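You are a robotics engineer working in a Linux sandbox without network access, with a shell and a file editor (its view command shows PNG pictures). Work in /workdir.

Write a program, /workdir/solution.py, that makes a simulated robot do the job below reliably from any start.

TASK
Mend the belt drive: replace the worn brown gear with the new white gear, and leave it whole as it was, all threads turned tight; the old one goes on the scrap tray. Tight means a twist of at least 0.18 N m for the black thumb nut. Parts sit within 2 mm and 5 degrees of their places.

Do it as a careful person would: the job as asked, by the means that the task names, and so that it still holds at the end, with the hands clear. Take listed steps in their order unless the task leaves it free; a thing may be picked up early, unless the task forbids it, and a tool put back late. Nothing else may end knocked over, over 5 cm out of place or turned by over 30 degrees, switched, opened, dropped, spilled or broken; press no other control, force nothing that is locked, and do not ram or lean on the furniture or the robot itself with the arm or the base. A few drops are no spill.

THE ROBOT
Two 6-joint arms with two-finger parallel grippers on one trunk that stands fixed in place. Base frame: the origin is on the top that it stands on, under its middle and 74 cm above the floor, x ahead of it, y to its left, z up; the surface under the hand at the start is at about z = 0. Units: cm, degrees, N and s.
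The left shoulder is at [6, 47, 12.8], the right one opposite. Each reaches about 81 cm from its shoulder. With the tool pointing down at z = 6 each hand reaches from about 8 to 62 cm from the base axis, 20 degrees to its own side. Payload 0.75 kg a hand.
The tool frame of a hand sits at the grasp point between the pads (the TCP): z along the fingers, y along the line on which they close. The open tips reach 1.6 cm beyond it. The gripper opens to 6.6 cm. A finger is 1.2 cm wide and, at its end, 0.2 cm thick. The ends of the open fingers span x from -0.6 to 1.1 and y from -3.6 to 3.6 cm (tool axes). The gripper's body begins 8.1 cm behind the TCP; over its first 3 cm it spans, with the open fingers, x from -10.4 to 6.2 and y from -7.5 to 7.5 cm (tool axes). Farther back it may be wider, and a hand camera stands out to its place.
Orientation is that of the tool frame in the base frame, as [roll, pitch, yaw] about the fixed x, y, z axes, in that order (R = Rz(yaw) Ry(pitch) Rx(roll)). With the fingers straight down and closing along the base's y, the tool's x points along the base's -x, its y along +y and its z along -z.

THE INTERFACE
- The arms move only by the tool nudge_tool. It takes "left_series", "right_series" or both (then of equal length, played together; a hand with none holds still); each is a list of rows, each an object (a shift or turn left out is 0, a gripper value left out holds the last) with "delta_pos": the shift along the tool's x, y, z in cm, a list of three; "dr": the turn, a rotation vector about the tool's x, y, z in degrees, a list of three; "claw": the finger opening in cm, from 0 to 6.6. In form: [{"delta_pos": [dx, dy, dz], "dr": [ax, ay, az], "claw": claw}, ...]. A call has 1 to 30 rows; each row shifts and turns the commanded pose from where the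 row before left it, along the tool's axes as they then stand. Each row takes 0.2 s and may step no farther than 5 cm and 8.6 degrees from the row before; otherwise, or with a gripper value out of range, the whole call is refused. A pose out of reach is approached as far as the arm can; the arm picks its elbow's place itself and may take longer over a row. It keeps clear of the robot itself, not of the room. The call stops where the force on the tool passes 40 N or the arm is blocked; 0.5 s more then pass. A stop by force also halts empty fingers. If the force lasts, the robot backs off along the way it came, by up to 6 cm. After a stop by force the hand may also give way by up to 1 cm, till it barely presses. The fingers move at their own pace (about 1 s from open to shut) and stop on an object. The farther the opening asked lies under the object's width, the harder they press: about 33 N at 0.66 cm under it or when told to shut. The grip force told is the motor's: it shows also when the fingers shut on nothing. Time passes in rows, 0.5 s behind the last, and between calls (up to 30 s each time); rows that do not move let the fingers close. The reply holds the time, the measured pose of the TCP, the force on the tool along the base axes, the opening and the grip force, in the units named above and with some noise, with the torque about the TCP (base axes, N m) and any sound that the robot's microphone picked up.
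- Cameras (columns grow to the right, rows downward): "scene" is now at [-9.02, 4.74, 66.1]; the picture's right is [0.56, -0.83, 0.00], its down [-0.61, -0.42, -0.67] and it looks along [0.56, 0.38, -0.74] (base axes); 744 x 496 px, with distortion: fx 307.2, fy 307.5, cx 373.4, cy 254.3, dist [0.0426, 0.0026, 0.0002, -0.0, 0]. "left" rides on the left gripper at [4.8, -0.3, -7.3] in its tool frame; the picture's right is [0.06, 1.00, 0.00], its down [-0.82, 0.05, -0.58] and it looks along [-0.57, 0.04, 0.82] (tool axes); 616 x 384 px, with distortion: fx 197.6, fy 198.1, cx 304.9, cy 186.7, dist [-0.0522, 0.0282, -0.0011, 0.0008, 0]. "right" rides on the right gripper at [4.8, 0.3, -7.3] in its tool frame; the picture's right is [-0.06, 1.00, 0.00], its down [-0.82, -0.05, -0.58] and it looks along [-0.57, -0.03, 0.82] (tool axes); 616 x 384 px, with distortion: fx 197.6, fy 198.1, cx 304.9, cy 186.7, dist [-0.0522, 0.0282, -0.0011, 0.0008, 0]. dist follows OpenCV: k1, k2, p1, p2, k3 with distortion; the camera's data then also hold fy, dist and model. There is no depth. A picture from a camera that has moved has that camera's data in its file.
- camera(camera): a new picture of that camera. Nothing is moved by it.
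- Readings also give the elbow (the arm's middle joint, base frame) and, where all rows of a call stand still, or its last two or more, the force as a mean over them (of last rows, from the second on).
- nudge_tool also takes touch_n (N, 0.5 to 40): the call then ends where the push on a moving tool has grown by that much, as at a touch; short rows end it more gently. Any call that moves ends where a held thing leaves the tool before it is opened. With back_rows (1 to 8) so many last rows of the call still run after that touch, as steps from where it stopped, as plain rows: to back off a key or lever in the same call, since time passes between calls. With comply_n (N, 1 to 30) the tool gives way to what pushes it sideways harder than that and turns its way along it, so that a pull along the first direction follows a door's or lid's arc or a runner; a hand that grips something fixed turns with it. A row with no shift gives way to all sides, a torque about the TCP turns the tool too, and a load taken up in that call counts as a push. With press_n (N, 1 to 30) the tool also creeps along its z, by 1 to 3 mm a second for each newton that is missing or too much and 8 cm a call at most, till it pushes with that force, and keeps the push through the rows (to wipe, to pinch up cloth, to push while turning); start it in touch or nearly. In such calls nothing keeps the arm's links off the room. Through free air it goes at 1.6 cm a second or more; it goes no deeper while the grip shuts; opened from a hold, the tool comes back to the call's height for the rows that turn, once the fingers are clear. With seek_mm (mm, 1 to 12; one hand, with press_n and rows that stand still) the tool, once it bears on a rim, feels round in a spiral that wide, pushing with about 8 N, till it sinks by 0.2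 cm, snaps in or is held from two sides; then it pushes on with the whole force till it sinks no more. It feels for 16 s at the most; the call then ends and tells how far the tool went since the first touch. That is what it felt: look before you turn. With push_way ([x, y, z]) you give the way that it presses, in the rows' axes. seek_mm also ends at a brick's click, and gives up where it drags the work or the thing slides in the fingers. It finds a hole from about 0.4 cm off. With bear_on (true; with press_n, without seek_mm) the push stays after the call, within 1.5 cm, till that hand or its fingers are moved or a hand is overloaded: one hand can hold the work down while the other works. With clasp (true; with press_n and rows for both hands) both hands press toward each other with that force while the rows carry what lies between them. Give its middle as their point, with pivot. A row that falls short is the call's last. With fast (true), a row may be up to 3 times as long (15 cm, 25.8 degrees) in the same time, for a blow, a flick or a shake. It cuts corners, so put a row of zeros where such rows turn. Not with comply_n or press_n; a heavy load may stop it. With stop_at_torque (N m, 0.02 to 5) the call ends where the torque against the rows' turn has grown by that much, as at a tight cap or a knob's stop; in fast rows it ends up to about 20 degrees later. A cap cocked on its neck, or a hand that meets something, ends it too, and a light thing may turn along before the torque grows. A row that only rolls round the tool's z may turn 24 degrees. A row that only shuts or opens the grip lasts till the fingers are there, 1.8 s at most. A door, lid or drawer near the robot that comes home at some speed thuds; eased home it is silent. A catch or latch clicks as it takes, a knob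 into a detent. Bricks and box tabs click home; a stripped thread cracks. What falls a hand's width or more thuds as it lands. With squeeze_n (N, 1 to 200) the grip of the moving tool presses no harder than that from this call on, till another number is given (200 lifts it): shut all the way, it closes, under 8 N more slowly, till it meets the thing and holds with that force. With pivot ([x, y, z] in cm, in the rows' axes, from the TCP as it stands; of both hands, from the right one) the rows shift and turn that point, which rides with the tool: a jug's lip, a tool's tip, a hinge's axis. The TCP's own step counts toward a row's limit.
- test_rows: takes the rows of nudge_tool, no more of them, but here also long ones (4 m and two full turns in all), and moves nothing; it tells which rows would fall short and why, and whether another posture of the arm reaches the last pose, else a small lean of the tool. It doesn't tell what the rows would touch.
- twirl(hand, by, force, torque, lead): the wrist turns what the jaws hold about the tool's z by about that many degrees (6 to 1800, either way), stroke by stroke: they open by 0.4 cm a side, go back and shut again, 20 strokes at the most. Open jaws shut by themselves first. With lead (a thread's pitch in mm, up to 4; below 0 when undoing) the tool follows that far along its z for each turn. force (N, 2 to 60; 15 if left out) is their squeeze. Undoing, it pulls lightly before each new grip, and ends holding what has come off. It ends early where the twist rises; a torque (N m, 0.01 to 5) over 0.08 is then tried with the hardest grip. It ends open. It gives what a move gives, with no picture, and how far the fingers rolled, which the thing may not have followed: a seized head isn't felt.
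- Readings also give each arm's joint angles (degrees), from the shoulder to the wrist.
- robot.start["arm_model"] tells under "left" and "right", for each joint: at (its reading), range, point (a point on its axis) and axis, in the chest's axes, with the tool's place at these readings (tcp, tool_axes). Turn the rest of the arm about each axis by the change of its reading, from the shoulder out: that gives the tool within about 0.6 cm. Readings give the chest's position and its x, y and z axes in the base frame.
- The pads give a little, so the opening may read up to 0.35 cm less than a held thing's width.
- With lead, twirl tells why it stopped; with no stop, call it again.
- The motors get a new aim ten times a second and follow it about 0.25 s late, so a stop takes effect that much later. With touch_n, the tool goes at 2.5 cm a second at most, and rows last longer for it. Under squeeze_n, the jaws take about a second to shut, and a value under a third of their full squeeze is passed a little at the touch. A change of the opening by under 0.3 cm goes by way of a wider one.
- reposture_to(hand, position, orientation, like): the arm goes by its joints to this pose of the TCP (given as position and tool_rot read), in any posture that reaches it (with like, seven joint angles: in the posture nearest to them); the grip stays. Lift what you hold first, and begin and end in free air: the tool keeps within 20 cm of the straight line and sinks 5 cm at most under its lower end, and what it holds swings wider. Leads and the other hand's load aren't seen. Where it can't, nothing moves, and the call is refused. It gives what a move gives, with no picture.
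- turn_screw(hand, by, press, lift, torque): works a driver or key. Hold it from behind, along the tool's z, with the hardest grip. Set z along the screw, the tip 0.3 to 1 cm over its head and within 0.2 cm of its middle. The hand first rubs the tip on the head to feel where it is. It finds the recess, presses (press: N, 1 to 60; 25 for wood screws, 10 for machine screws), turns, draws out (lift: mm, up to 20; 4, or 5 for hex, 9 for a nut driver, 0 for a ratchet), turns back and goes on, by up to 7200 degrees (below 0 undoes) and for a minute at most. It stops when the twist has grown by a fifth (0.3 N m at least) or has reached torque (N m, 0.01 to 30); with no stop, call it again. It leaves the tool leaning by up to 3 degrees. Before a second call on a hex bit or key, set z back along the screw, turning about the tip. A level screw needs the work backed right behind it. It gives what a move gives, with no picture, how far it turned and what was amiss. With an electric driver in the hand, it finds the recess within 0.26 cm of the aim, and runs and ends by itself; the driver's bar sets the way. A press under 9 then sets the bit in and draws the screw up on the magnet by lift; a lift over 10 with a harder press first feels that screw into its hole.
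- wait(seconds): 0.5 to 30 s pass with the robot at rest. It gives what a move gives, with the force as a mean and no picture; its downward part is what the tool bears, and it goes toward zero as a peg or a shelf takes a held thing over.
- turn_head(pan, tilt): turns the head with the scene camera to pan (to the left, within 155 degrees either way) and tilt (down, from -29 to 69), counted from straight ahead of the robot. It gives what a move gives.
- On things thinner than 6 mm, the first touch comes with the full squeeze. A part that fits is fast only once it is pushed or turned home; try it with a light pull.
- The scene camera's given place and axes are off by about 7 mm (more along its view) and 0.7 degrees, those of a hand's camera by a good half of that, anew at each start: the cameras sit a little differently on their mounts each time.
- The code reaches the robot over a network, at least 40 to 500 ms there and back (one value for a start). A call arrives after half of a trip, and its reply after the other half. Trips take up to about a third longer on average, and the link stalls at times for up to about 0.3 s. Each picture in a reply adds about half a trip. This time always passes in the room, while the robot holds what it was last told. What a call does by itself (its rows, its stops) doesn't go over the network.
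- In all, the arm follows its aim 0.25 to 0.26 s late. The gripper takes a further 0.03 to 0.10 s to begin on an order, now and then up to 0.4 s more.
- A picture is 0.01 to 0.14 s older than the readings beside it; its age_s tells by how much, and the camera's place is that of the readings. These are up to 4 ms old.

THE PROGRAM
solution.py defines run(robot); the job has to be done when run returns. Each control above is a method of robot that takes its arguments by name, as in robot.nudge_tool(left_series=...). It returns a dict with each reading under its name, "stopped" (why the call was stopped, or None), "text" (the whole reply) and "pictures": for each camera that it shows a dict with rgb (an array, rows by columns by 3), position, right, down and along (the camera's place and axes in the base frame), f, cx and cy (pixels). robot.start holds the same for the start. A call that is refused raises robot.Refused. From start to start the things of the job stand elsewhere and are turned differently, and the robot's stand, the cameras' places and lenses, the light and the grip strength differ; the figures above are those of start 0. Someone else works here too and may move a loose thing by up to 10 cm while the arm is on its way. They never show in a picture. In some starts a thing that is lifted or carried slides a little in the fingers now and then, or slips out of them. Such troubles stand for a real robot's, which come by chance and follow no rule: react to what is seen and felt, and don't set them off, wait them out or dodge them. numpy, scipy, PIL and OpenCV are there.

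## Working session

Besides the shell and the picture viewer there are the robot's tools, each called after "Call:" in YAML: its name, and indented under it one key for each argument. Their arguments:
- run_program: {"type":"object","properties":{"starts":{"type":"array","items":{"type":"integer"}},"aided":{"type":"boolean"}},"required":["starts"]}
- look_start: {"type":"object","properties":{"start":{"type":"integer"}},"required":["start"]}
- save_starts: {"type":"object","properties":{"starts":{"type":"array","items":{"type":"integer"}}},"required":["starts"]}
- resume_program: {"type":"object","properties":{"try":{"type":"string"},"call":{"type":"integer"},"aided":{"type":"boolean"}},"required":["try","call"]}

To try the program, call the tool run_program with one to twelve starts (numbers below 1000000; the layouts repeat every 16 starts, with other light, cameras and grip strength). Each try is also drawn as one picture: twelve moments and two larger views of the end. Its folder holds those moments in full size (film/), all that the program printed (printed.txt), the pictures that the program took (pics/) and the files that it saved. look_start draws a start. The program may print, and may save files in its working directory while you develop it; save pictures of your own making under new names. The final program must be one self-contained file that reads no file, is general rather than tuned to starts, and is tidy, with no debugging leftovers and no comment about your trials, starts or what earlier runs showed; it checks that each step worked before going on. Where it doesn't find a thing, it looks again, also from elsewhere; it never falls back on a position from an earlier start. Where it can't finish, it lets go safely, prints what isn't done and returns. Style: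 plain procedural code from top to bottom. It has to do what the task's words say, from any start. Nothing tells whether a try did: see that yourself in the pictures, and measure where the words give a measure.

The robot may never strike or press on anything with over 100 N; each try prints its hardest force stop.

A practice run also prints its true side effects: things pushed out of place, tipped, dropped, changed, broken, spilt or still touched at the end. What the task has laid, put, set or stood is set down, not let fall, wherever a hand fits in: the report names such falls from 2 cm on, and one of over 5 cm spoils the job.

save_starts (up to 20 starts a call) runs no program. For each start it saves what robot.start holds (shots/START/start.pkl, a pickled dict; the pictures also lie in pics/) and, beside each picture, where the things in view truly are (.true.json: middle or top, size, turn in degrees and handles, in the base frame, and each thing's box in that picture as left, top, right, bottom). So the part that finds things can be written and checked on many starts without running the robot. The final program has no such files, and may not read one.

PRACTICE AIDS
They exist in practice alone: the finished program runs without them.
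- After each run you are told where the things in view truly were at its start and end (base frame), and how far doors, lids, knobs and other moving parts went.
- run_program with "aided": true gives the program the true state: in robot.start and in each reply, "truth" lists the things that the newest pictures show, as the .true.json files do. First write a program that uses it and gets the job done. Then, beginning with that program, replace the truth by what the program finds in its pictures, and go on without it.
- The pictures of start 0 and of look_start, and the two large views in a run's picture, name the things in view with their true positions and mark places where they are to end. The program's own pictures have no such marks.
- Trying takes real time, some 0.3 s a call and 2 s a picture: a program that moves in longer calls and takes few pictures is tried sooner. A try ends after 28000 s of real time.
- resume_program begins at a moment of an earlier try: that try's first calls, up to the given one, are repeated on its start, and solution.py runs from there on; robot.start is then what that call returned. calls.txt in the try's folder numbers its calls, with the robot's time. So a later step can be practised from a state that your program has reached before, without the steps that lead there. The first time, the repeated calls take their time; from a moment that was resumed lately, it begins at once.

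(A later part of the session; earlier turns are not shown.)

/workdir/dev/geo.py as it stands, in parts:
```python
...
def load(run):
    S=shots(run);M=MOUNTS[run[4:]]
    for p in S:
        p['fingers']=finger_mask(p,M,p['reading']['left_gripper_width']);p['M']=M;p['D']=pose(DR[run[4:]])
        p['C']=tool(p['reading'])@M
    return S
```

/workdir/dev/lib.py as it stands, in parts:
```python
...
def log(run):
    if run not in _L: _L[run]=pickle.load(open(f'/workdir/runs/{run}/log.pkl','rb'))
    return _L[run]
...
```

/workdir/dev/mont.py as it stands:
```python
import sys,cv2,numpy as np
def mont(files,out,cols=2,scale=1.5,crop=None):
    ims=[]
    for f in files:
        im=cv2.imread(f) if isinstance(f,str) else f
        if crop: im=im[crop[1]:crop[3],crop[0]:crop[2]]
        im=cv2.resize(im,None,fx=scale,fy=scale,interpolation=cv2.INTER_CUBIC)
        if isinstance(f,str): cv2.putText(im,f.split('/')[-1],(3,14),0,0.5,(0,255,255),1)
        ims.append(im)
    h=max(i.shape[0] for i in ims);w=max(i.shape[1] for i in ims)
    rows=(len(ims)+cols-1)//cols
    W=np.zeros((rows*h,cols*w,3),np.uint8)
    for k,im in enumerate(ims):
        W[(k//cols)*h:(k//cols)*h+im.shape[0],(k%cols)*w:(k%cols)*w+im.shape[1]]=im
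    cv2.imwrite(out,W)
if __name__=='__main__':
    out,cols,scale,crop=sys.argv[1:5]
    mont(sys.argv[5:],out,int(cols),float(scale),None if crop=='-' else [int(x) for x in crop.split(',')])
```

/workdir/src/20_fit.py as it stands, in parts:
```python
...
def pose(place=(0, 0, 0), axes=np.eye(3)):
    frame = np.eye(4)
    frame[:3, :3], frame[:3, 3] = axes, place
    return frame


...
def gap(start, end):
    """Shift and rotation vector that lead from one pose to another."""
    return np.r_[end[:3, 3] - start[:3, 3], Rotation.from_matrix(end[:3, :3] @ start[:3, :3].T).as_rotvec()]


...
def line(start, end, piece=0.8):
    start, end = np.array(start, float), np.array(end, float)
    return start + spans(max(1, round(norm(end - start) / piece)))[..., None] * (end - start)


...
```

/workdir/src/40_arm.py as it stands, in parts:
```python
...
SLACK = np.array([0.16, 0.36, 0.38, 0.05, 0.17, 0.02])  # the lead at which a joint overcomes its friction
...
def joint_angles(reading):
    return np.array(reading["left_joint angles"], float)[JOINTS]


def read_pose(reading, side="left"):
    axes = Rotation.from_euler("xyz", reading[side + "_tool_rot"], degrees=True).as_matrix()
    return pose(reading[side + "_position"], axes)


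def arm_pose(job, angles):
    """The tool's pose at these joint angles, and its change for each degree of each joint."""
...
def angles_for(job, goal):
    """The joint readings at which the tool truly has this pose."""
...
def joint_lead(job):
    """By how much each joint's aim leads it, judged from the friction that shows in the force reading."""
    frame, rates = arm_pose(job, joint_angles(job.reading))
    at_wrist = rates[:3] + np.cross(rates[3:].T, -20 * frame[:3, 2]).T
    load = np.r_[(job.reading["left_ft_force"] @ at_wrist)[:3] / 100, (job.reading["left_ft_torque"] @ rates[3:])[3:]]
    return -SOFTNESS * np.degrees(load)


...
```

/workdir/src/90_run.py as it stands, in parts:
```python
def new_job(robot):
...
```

View /workdir/runs/007_start11/film.png

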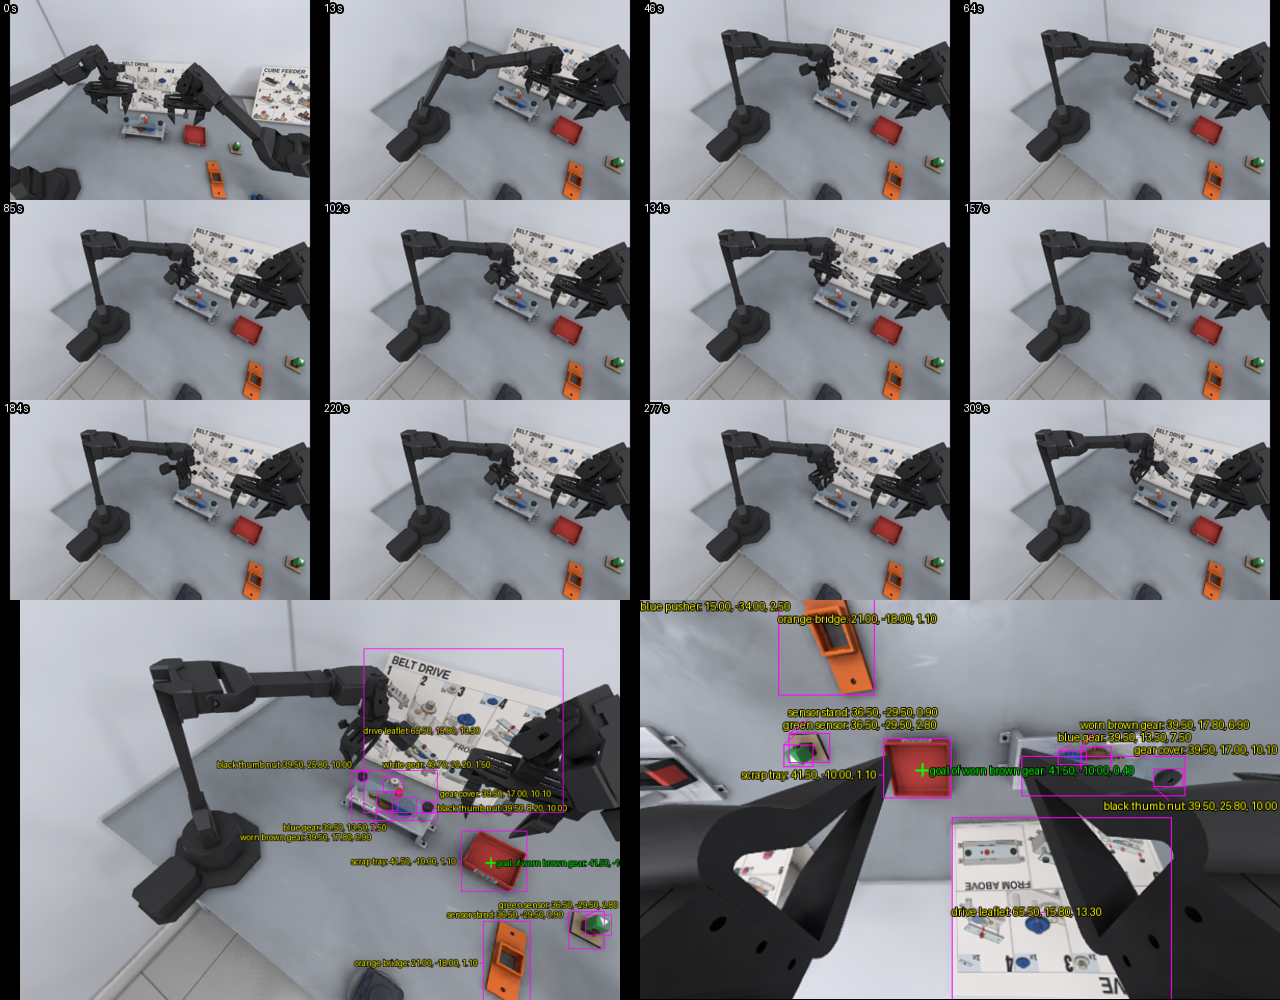

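```bash
cd /workdir && cat > tmp/lay.py <<'E'
import json,pickle,glob
for s in range(16):
    T={}
    for f in glob.glob(f'shots/{s}/pics/*.true.json'):
        for t in json.load(open(f))['things']: T[t['name']]=t
    c=lambda n:(T[n].get('centre') or T[n].get('top'))[:2] if n in T else None
    d=c('gear cover');w=c('white gear');l=c('drive leaflet')
    r=pickle.load(open(f'shots/{s}/start.pkl','rb'))
    if s>11: print(s,'drive',d,'white',w,'leaf',l)
    print(s,r['left_position'],r['left_tool_rot'],r['right_position'],r['right_tool_rot'],r['right_joint angles'])
print(r['arm_model']['right']['range'])
E
python3 tmp/lay.py; head -5 runs/007_start11/calls.txt | cut -c1-400; python3 -c "
import pickle
L=pickle.load(open('/workdir/runs/007_start11/log.pkl','rb'));print(L[1][2]['text'])"
```

```text
0 [31.84, 46.0, 30.06] [179.9, -0.7, -180.0] [30.06, -46.97, 32.5] [179.9, -0.7, 180.0] [0.1, -19.1, 0.0, 90.9, 0.1, 108.9, 0.0]
1 [29.6, 41.13, 29.43] [179.9, -0.7, 179.9] [30.06, -47.02, 32.5] [-179.9, -0.6, -179.9] [0.1, -19.1, 0.0, 90.9, -0.1, 108.9, -0.2]
2 [28.03, 31.15, 34.18] [179.6, -0.5, 179.9] [30.08, -47.0, 32.49] [-179.9, -0.7, -179.8] [0.1, -19.1, 0.0, 90.9, -0.1, 108.9, -0.2]
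3 [37.18, 34.73, 29.17] [179.7, -0.6, 179.9] [30.1, -47.0, 32.52] [-179.9, -0.7, -179.9] [0.0, -19.1, 0.0, 90.9, -0.1, 108.9, -0.2]
4 [33.49, 34.11, 30.68] [179.7, -0.7, 179.9] [30.07, -47.0, 32.48] [-179.9, -0.7, -180.0] [0.1, -19.1, 0.0, 90.9, -0.1, 108.9, -0.1]
5 [37.39, 45.16, 30.25] [179.8, -0.8, -180.0] [30.08, -46.93, 32.52] [179.9, -0.6, 180.0] [0.1, -19.1, 0.0, 90.8, 0.1, 108.9, 0.1]
6 [40.03, 42.0, 26.46] [179.8, -0.8, -180.0] [30.07, -46.95, 32.49] [-179.9, -0.7, -180.0] [0.2, -19.1, 0.0, 90.9, -0.1, 108.9, 0.1]
7 [36.26, 37.62, 26.49] [179.8, -0.9, 179.9] [30.04, -47.04, 32.5] [-179.9, -0.7, -179.9] [0.0, -19.1, 0.0, 90.9, -0.1, 108.9, -0.1]
8 [36.6, 47.71, 26.52] [179.9, -0.8, 180.0] [30.06, -47.01, 32.5] [-179.9, -0.6, -179.9] [0.0, -19.1, 0.0, 90.9, -0.1, 108.9, -0.2]
9 [36.01, 39.37, 29.01] [179.8, -0.7, 180.0] [30.06, -47.01, 32.49] [179.9, -0.7, 179.8] [-0.1, -19.1, 0.0, 90.9, 0.1, 109.0, 0.1]
10 [36.92, 44.17, 31.15] [179.9, -0.8, 179.9] [30.09, -47.01, 32.53] [-179.9, -0.7, -179.8] [0.1, -19.1, 0.0, 90.8, -0.1, 108.9, -0.2]
11 [27.32, 22.56, 30.2] [179.3, -0.5, 179.9] [28.78, -2.43, 26.28] [-179.1, -0.4, -179.8] [62.9, 41.9, 0.0, 17.9, 0.0, 121.2, 62.6]
12 drive [29.5, 17.0] white [32.2, 35.8] leaf None
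12 [28.18, 30.96, 35.74] [179.5, -0.5, -180.0] [30.06, -46.99, 32.49] [-180.0, -0.7, 179.9] [0.1, -19.1, 0.0, 90.9, 0.0, 109.0, 0.1]
13 drive [34.5, 27.0] white [43.6, 27.8] leaf [61.5, 24.2]
13 [36.32, 43.43, 30.07] [-180.0, -0.7, 179.9] [30.05, -47.02, 32.51] [-179.9, -0.7, -179.9] [0.0, -19.1, 0.0, 90.9, -0.1, 109.0, -0.2]
14 drive [34.5, 27.0] white [12.9, 35.2] leaf [55.4, 39.3]
14 [36.33, 47.71, 29.55] [179.9, -0.8, -180.0] [30.08, -46.91, 32.47] [179.9, -0.7, -179.7] [0.1, -19.1, 0.0, 90.9, 0.1, 108.9, -0.3]
15 drive [34.5, 22.0] white [34.8, 48.8] leaf [58.5, 25.2]
15 [29.48, 41.41, 28.8] [179.7, -0.6, 180.0] [30.08, -46.98, 32.49] [179.9, -0.7, -179.8] [0.0, -19.1, 0.0, 90.9, 0.1, 108.9, -0.2]
[[-175.0, 175.0], [-104.0, 70.0], [0.0, 0.0], [2.0, 178.0], [-175.0, 175.0], [-105.0, 126.0], [-175.0, 175.0]]
1 0.8 s nudge_tool
2 2.3 s turn_head
3 2.5 s camera
4 5.3 s nudge_tool
5 7.2 s nudge_tool
time: 0.8
left_position: [27.32, 22.56, 30.2]
left_tool_rot: [179.3, -0.5, 179.9]
left_ft_force: [0.7, -1.4, 0.6]
left_ft_torque: [0.2, 0.11, 0.01]
left_gripper_width: 6.6
left_finger_force: 0.0
left_joint angles: [48.9, -4.5, 0.0, 81.0, 0.0, 104.4, 48.8]
left_elbow: [8.17, 44.12, 43.02]
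right_position: [28.71, -2.58, 26.81]
right_tool_rot: [-179.4, -0.3, -179.7]
right_ft_force: [-2.4, -3.9, -0.5]
right_ft_torque: [0.25, -0.28, -0.07]
right_gripper_width: 6.61
right_finger_force: 0.1
right_joint angles: [62.9, 43.8, 0.0, 12.9, 0.1, 124.0, 62.6]
right_elbow: [17.36, -24.8, 30.36]
right hand out of reach, approached as far as the arm can: row 1 (row 1: joint 5 at its end (1 is at the shoulder); short by 3.6 cm and 0.0 degrees)
right joints allow a turn about the tool's z of: [110.0, -230.0]
chest position: [0.0, 0.0, 12.78]
chest axes: [[1.0, 0.0, 0.0], [0.0, 1.0, 0.0], [0.0, 0.0, 1.0]]
head pan, tilt: [8.1, 42.1]
```

```bash
cd /workdir && python3 -c "
import cv2,glob,numpy as np
f=sorted(glob.glob('runs/007_start11/film/*.png'))
ims=[cv2.imread(x) for x in f];print(ims[0].shape)
a=[cv2.resize(ims[i][80:300,300:560],None,fx=2.4,fy=2.4,interpolation=cv2.INTER_CUBIC) for i in (2,3,4,11)]
im=np.vstack([np.hstack(a[:2]),np.hstack(a[2:])])
im=(255*(im/255.)**0.55).astype(np.uint8)
cv2.imwrite('tmp/v.png',im)"
```

```text
(400, 640, 3)
```

View /workdir/tmp/v.png

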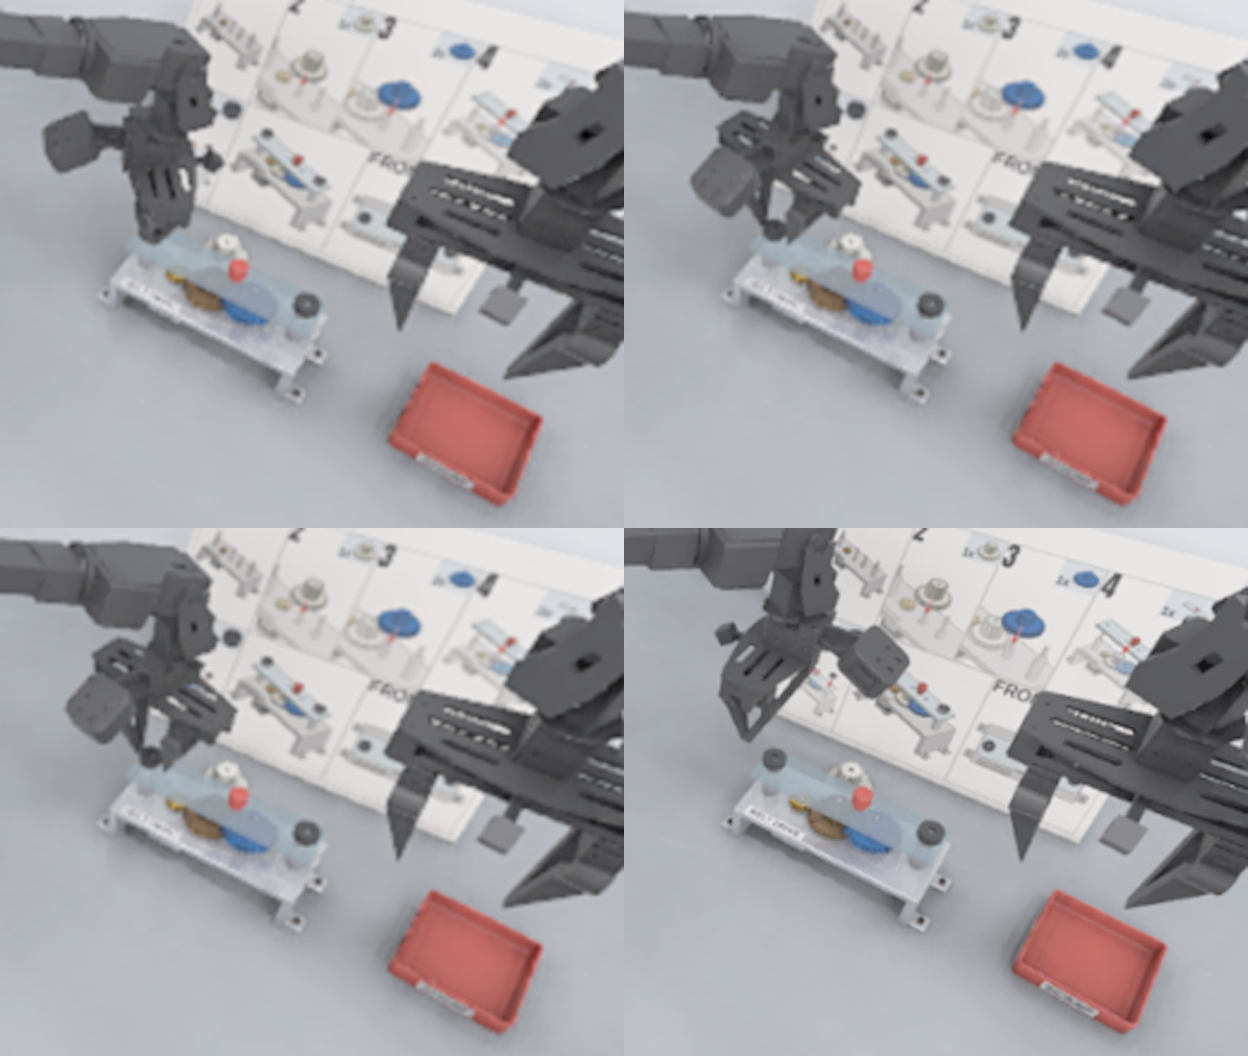

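```bash
cd /workdir && cat > tmp/a.py <<'E'
import sys;sys.path.insert(0,'dev')
from lib import *
for run in ('007_start11','007_start0','007_start3','007_start6'):
    L=log(run);job=new_job(SimpleNamespace(start=L[0][2]))
    prev=None
    for i,(n,k,r) in enumerate(L):
        if 'left_position' not in r or n=='camera': continue
        job.reading=r;aim=arm_pose(job,joint_angles(r)+joint_lead(job))[0]
        if prev is not None and 'left_series' in k:
            c=prev.copy()
            for row in k['left_series']: c=c@pose(row.get('delta_pos',(0,0,0)),Rotation.from_rotvec(row.get('dr',(0,0,0)),degrees=True).as_matrix())
            d=gap(c,aim)
            if norm(d[:3])>.75 and i>22: print(run,i,len(k['left_series']),k['left_series'][0].get('claw'),d[:3],np.degrees(d[3:]).round(1),'lead before',pl,'after',joint_lead(job),r['stopped'])
        prev=aim;pl=joint_lead(job)
E
python3 tmp/a.py
```

```text
007_start11 33 15 3.8 [ 0.37 -0.24  0.75] [-0.7 -1.3  0.7] lead before [ 0.19  0.9   0.72  0.1  -0.03  0.01] after [ 0.06  0.12 -0.22 -0.06  0.17 -0.02] None
007_start11 58 1 None [ 0.55 -0.25  1.24] [-1.5 -2.   0.6] lead before [ 0.07 -0.22  0.48 -0.03 -0.25  0.02] after [-0.16 -1.66 -1.62  0.07  0.25  0.05] None
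007_start11 59 1 None [-0.47  0.26 -1.1 ] [1.2 1.4 0.1] lead before [-0.16 -1.66 -1.62  0.07  0.25  0.05] after [-0.04  0.59  1.4  -0.21 -0.18 -0.02] None
007_start11 69 1 None [ 0.36 -0.29  0.66] [-0.9 -1.4  0.4] lead before [-0.03  0.69 -0.33 -0.2   0.05  0.  ] after [ 0.05 -1.08 -1.27 -0.08  0.17  0.02] None
007_start11 204 1 None [0.57 0.68 1.71] [-1.1 -2.6  2.5] lead before [ 0.65  2.59  0.15 -0.07 -0.2   0.02] after [-0.12 -0.03  0.2  -0.07 -0.12  0.  ] stopped in row 1 (left hand): the held thing left the tool; the commanded pose is now the measured one
007_start0 55 1 None [ 0.52 -0.15  0.67] [-0.9 -1.8  0.5] lead before [-0.01  0.27 -0.13  0.09 -0.22  0.05] after [-0.13 -1.45 -1.42  0.08  0.26  0.06] None
007_start0 62 1 None [ 0.44 -0.24  0.56] [-0.8 -1.6  0.3] lead before [-0.13 -0.3   0.15  0.16 -0.08  0.03] after [-0.1  -1.27 -1.37  0.09  0.27  0.06] None
007_start0 110 1 3.8 [ 0.31 -0.33  0.92] [-0.5 -1.4 -0.5] lead before [-0.18  0.91  0.98  0.04 -0.27  0.01] after [ 0.3  -0.01 -0.06 -0.04  0.15 -0.03] None
007_start0 201 1 None [0.34 0.94 0.99] [ 0.1 -2.4 10.2] lead before [ 1.3   2.3   0.3  -0.05 -0.3  -0.01] after [ 0.05  0.03  0.01 -0.07  0.12 -0.01] stopped in row 1 (left hand): the held thing left the tool; the commanded pose is now the measured one
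007_start3 63 1 None [ 0.43 -0.12  0.87] [-0.8 -1.9  0.4] lead before [-0.11  0.73  0.58 -0.04  0.14  0.03] after [-0.17 -1.54 -1.23 -0.24  0.15  0.02] None
007_start3 100 1 3.8 [ 0.47 -0.07  0.65] [-0.6 -1.4  0.3] lead before [ 0.23  1.35  0.87 -0.01 -0.21 -0.  ] after [-0.14  0.45  0.34 -0.09 -0.23  0.  ] None
007_start6 61 1 None [ 0.52 -0.44  0.79] [-1.4 -1.9  0.2] lead before [ 0.26  0.58  0.15 -0.21 -0.12 -0.  ] after [ 0.27 -1.5  -1.74 -0.09  0.2  -0.01] None
007_start6 68 1 None [ 0.47 -0.33  0.79] [-1.4 -1.9  0.3] lead before [-0.05  0.12 -0.02  0.08  0.13 -0.  ] after [-0.08 -1.73 -1.52  0.04  0.25  0.01] None
007_start6 205 1 None [0.06 0.61 0.6 ] [-0.5 -1.4  0.3] lead before [ 0.5   2.35  0.25 -0.25  0.13 -0.11] after [-0.07  0.12  0.28  0.07  0.11  0.01] stopped in row 1 (left hand): the force on the tool passed its limit at 43 N (the readings are from after the stop); the commanded pose is now the measured one
```

```bash
cd /workdir && cat > tmp/a.py <<'E'
import sys;sys.path.insert(0,'dev')
from lib import *
X=[];Y=[]
for run in ('007_start11','007_start0','007_start3','007_start6'):
    L=log(run);job=new_job(SimpleNamespace(start=L[0][2]))
    c=read_pose(L[0][2]);xs=[];ys=[]
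    for i,(n,k,r) in enumerate(L):
        if 'left_series' not in k: continue
        if r['stopped']: break
        job.reading=r
        for row in k['left_series']: c=c@pose(row.get('delta_pos',(0,0,0)),Rotation.from_rotvec(row.get('dr',(0,0,0)),degrees=True).as_matrix())
        ys.append(angles_for(job,c)-angles_for(job,read_pose(r)));xs.append(joint_lead(job))
    xs=np.array(xs);ys=np.array(ys);off=np.median(ys-xs,0);print(run,len(xs),off,[np.median((ys-xs)[a:a+25],0)[[0,1,2,4]] for a in range(0,len(xs),25)])
    X.append(xs);Y.append(ys-off)
X=np.vstack(X);Y=np.vstack(Y)
ims=[]
for j in range(6):
    im=np.full((400,400,3),255,np.uint8);S=80 if j in(1,2) else 200
    for g in np.arange(-2.5,2.6,.5):
        cv2.line(im,(int(200+g*S),0),(int(200+g*S),400),(220,220,220));cv2.line(im,(0,int(200+g*S)),(400,int(200+g*S)),(220,220,220))
    cv2.line(im,(0,400),(400,0),(200,200,255))
    for x,y in zip(X[:,j],Y[:,j]): cv2.circle(im,(int(200+x*S),int(200-y*S)),2,(0,0,0),-1)
    ims.append(im)
cv2.imwrite('tmp/v.png',np.vstack([np.hstack(ims[:3]),np.hstack(ims[3:])]))
E
python3 tmp/a.py
```

```text
007_start11 144 [ 0.06 -0.34 -0.2  -0.27  0.23  0.08] [array([ 0.03, -0.44,  0.05, -0.03]), array([ 0.14, -0.45, -0.16,  0.34]), array([-0.04, -0.35, -0.14,  0.25]), array([ 0.1 , -0.29, -0.22,  0.23]), array([ 0.06, -0.31, -0.25,  0.24]), array([ 0.04, -0.28, -0.27,  0.18])]
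007_start0 145 [-0.01  0.01 -0.12  0.4  -0.06 -0.26] [array([-0.05, -0.03, -0.15, -0.1 ]), array([-0.03, -0.04, -0.08, -0.19]), array([ 0.01,  0.09, -0.16, -0.02]), array([ 0.03, -0.04, -0.14, -0.04]), array([-0.01,  0.03, -0.14, -0.01]), array([-0.01, -0.03, -0.11, -0.07])]
007_start3 145 [ 0.03 -0.37  0.22  0.18 -0.17 -0.07] [array([ 0.03, -0.31,  0.1 , -0.1 ]), array([ 0.  , -0.42,  0.32, -0.22]), array([ 0.05, -0.31,  0.18, -0.1 ]), array([ 0.06, -0.38,  0.35, -0.22]), array([-0.02, -0.44,  0.23, -0.17]), array([ 0.05, -0.37,  0.06, -0.05])]
007_start6 150 [-0.29 -0.15 -0.05  0.56  0.23 -0.37] [array([-0.25, -0.18, -0.11,  0.17]), array([-0.2 , -0.2 , -0.04,  0.24]), array([-0.28, -0.08, -0.06,  0.18]), array([-0.44, -0.11,  0.04,  0.13]), array([-0.29, -0.15, -0.02,  0.29]), array([-0.36, -0.13, -0.12,  0.23])]
```

View /workdir/tmp/v.png

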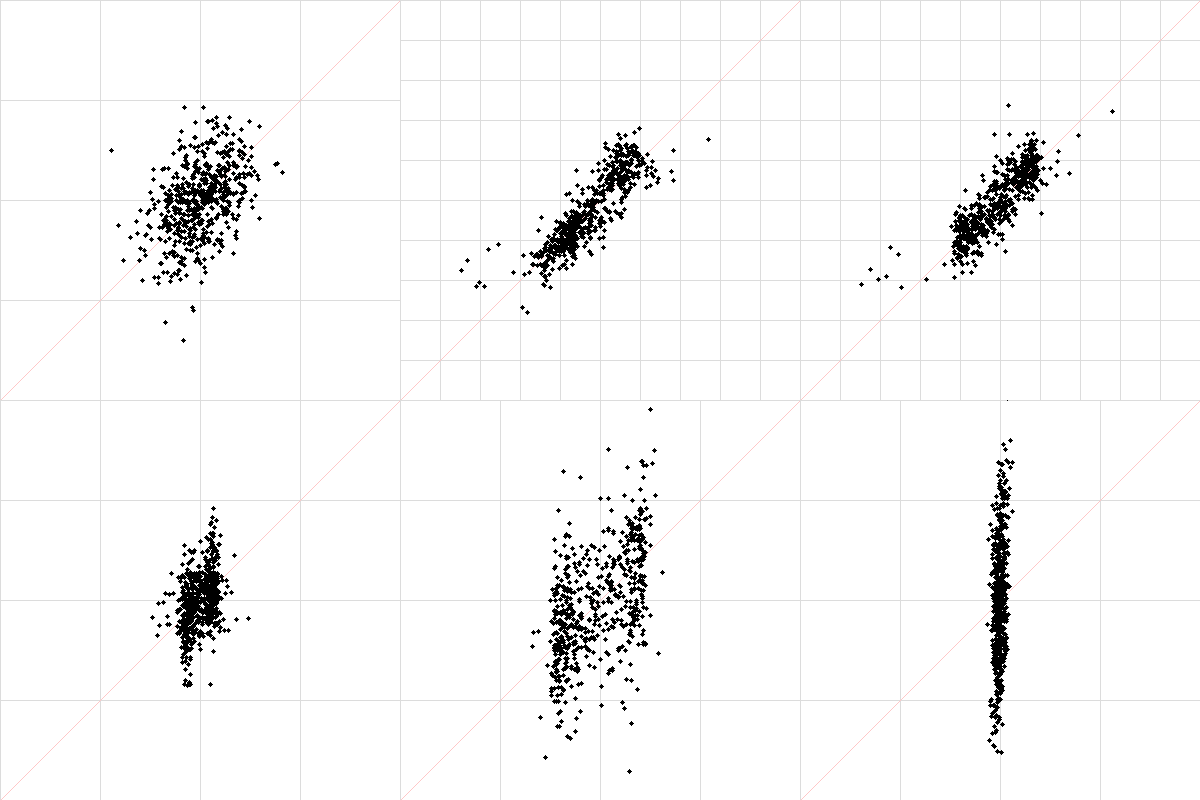

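```bash
cd /workdir && cat > tmp/a.py <<'E'
import sys;sys.path.insert(0,'dev')
from lib import *
D=[]
for run in ('007_start11','007_start0','007_start3','007_start6'):
    L=log(run);job=new_job(SimpleNamespace(start=L[0][2]))
    c=read_pose(L[0][2]);xs=[];ys=[]
    for i,(n,k,r) in enumerate(L):
        if 'left_series' not in k: continue
        if r['stopped']: break
        job.reading=r
        for row in k['left_series']: c=c@pose(row.get('delta_pos',(0,0,0)),Rotation.from_rotvec(row.get('dr',(0,0,0)),degrees=True).as_matrix())
        ys.append(angles_for(job,c)-angles_for(job,read_pose(r)));xs.append(joint_lead(job))
    D.append((np.array(xs),np.array(ys)))
for band,k in ((9,1),(2,.3),(1.6,.3),(1.3,.4),(2,0)):
  for g in (1,.6,.4,.25,.15):
    E=[];C=[]
    for x,y in D:
        cl=np.clip(x,-band*SLACK,band*SLACK);m=cl+k*(x-cl)-y;b=m[0]
        for v,xx in zip(m[1:],x[1:]): E.append(v-b);b=b+g*(v-b);C.append(abs(xx[1:3]).max()>1.0)
    E=np.array(E);C=np.array(C);print(band,k,g,np.sqrt((E**2).mean(0)).round(3)*10,np.sqrt((E[C]**2).mean(0)))
E
python3 tmp/a.py
```

```text
9 1 1 [2.07 2.64 2.71 1.52 2.64 3.76] [0.13 0.86 0.67 0.15 0.57 0.31]
9 1 0.6 [1.88 2.48 2.4  1.44 2.44 3.36] [0.16 0.75 0.6  0.14 0.56 0.19]
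9 1 0.4 [1.82 2.42 2.32 1.44 2.38 3.21] [0.18 0.68 0.58 0.14 0.54 0.17]
9 1 0.25 [1.78 2.39 2.28 1.45 2.35 3.11] [0.19 0.65 0.56 0.15 0.51 0.19]
9 1 0.15 [1.77 2.38 2.27 1.49 2.35 3.05] [0.19 0.63 0.54 0.15 0.5  0.22]
2 0.3 1 [2.06 2.42 2.52 1.49 2.64 3.76] [0.13 0.33 0.18 0.12 0.57 0.31]
2 0.3 0.6 [1.87 2.31 2.27 1.42 2.44 3.36] [0.16 0.25 0.19 0.13 0.56 0.19]
2 0.3 0.4 [1.8  2.27 2.2  1.42 2.38 3.21] [0.18 0.21 0.21 0.14 0.54 0.17]
2 0.3 0.25 [1.77 2.25 2.18 1.44 2.35 3.11] [0.19 0.2  0.23 0.15 0.51 0.19]
2 0.3 0.15 [1.76 2.25 2.17 1.47 2.35 3.05] [0.19 0.2  0.23 0.15 0.5  0.22]
1.6 0.3 1 [2.04 2.39 2.5  1.48 2.63 3.77] [0.13 0.21 0.12 0.12 0.57 0.31]
1.6 0.3 0.6 [1.85 2.3  2.25 1.41 2.44 3.36] [0.16 0.16 0.15 0.13 0.56 0.19]
1.6 0.3 0.4 [1.79 2.27 2.19 1.41 2.38 3.21] [0.18 0.15 0.19 0.14 0.54 0.17]
1.6 0.3 0.25 [1.76 2.25 2.17 1.43 2.35 3.11] [0.18 0.15 0.21 0.15 0.51 0.2 ]
1.6 0.3 0.15 [1.75 2.25 2.17 1.46 2.34 3.05] [0.18 0.16 0.22 0.15 0.5  0.22]
1.3 0.4 1 [2.01 2.37 2.47 1.47 2.64 3.77] [0.13 0.23 0.12 0.12 0.58 0.31]
1.3 0.4 0.6 [1.84 2.29 2.23 1.4  2.44 3.37] [0.16 0.18 0.15 0.13 0.57 0.19]
1.3 0.4 0.4 [1.78 2.27 2.18 1.41 2.38 3.22] [0.18 0.17 0.18 0.14 0.55 0.17]
1.3 0.4 0.25 [1.74 2.26 2.15 1.43 2.35 3.11] [0.18 0.17 0.2  0.14 0.52 0.2 ]
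1.3 0.4 0.15 [1.74 2.27 2.15 1.46 2.35 3.05] [0.18 0.17 0.21 0.14 0.51 0.22]
2 0 1 [2.05 2.43 2.53 1.48 2.64 3.76] [0.13 0.11 0.17 0.12 0.57 0.31]
2 0 0.6 [1.86 2.32 2.28 1.41 2.44 3.36] [0.16 0.09 0.21 0.14 0.56 0.19]
2 0 0.4 [1.8  2.28 2.21 1.41 2.38 3.21] [0.18 0.13 0.24 0.15 0.54 0.17]
2 0 0.25 [1.77 2.25 2.19 1.43 2.35 3.11] [0.19 0.16 0.26 0.15 0.51 0.2 ]
2 0 0.15 [1.76 2.25 2.18 1.46 2.35 3.05] [0.19 0.18 0.26 0.15 0.5  0.22]
```

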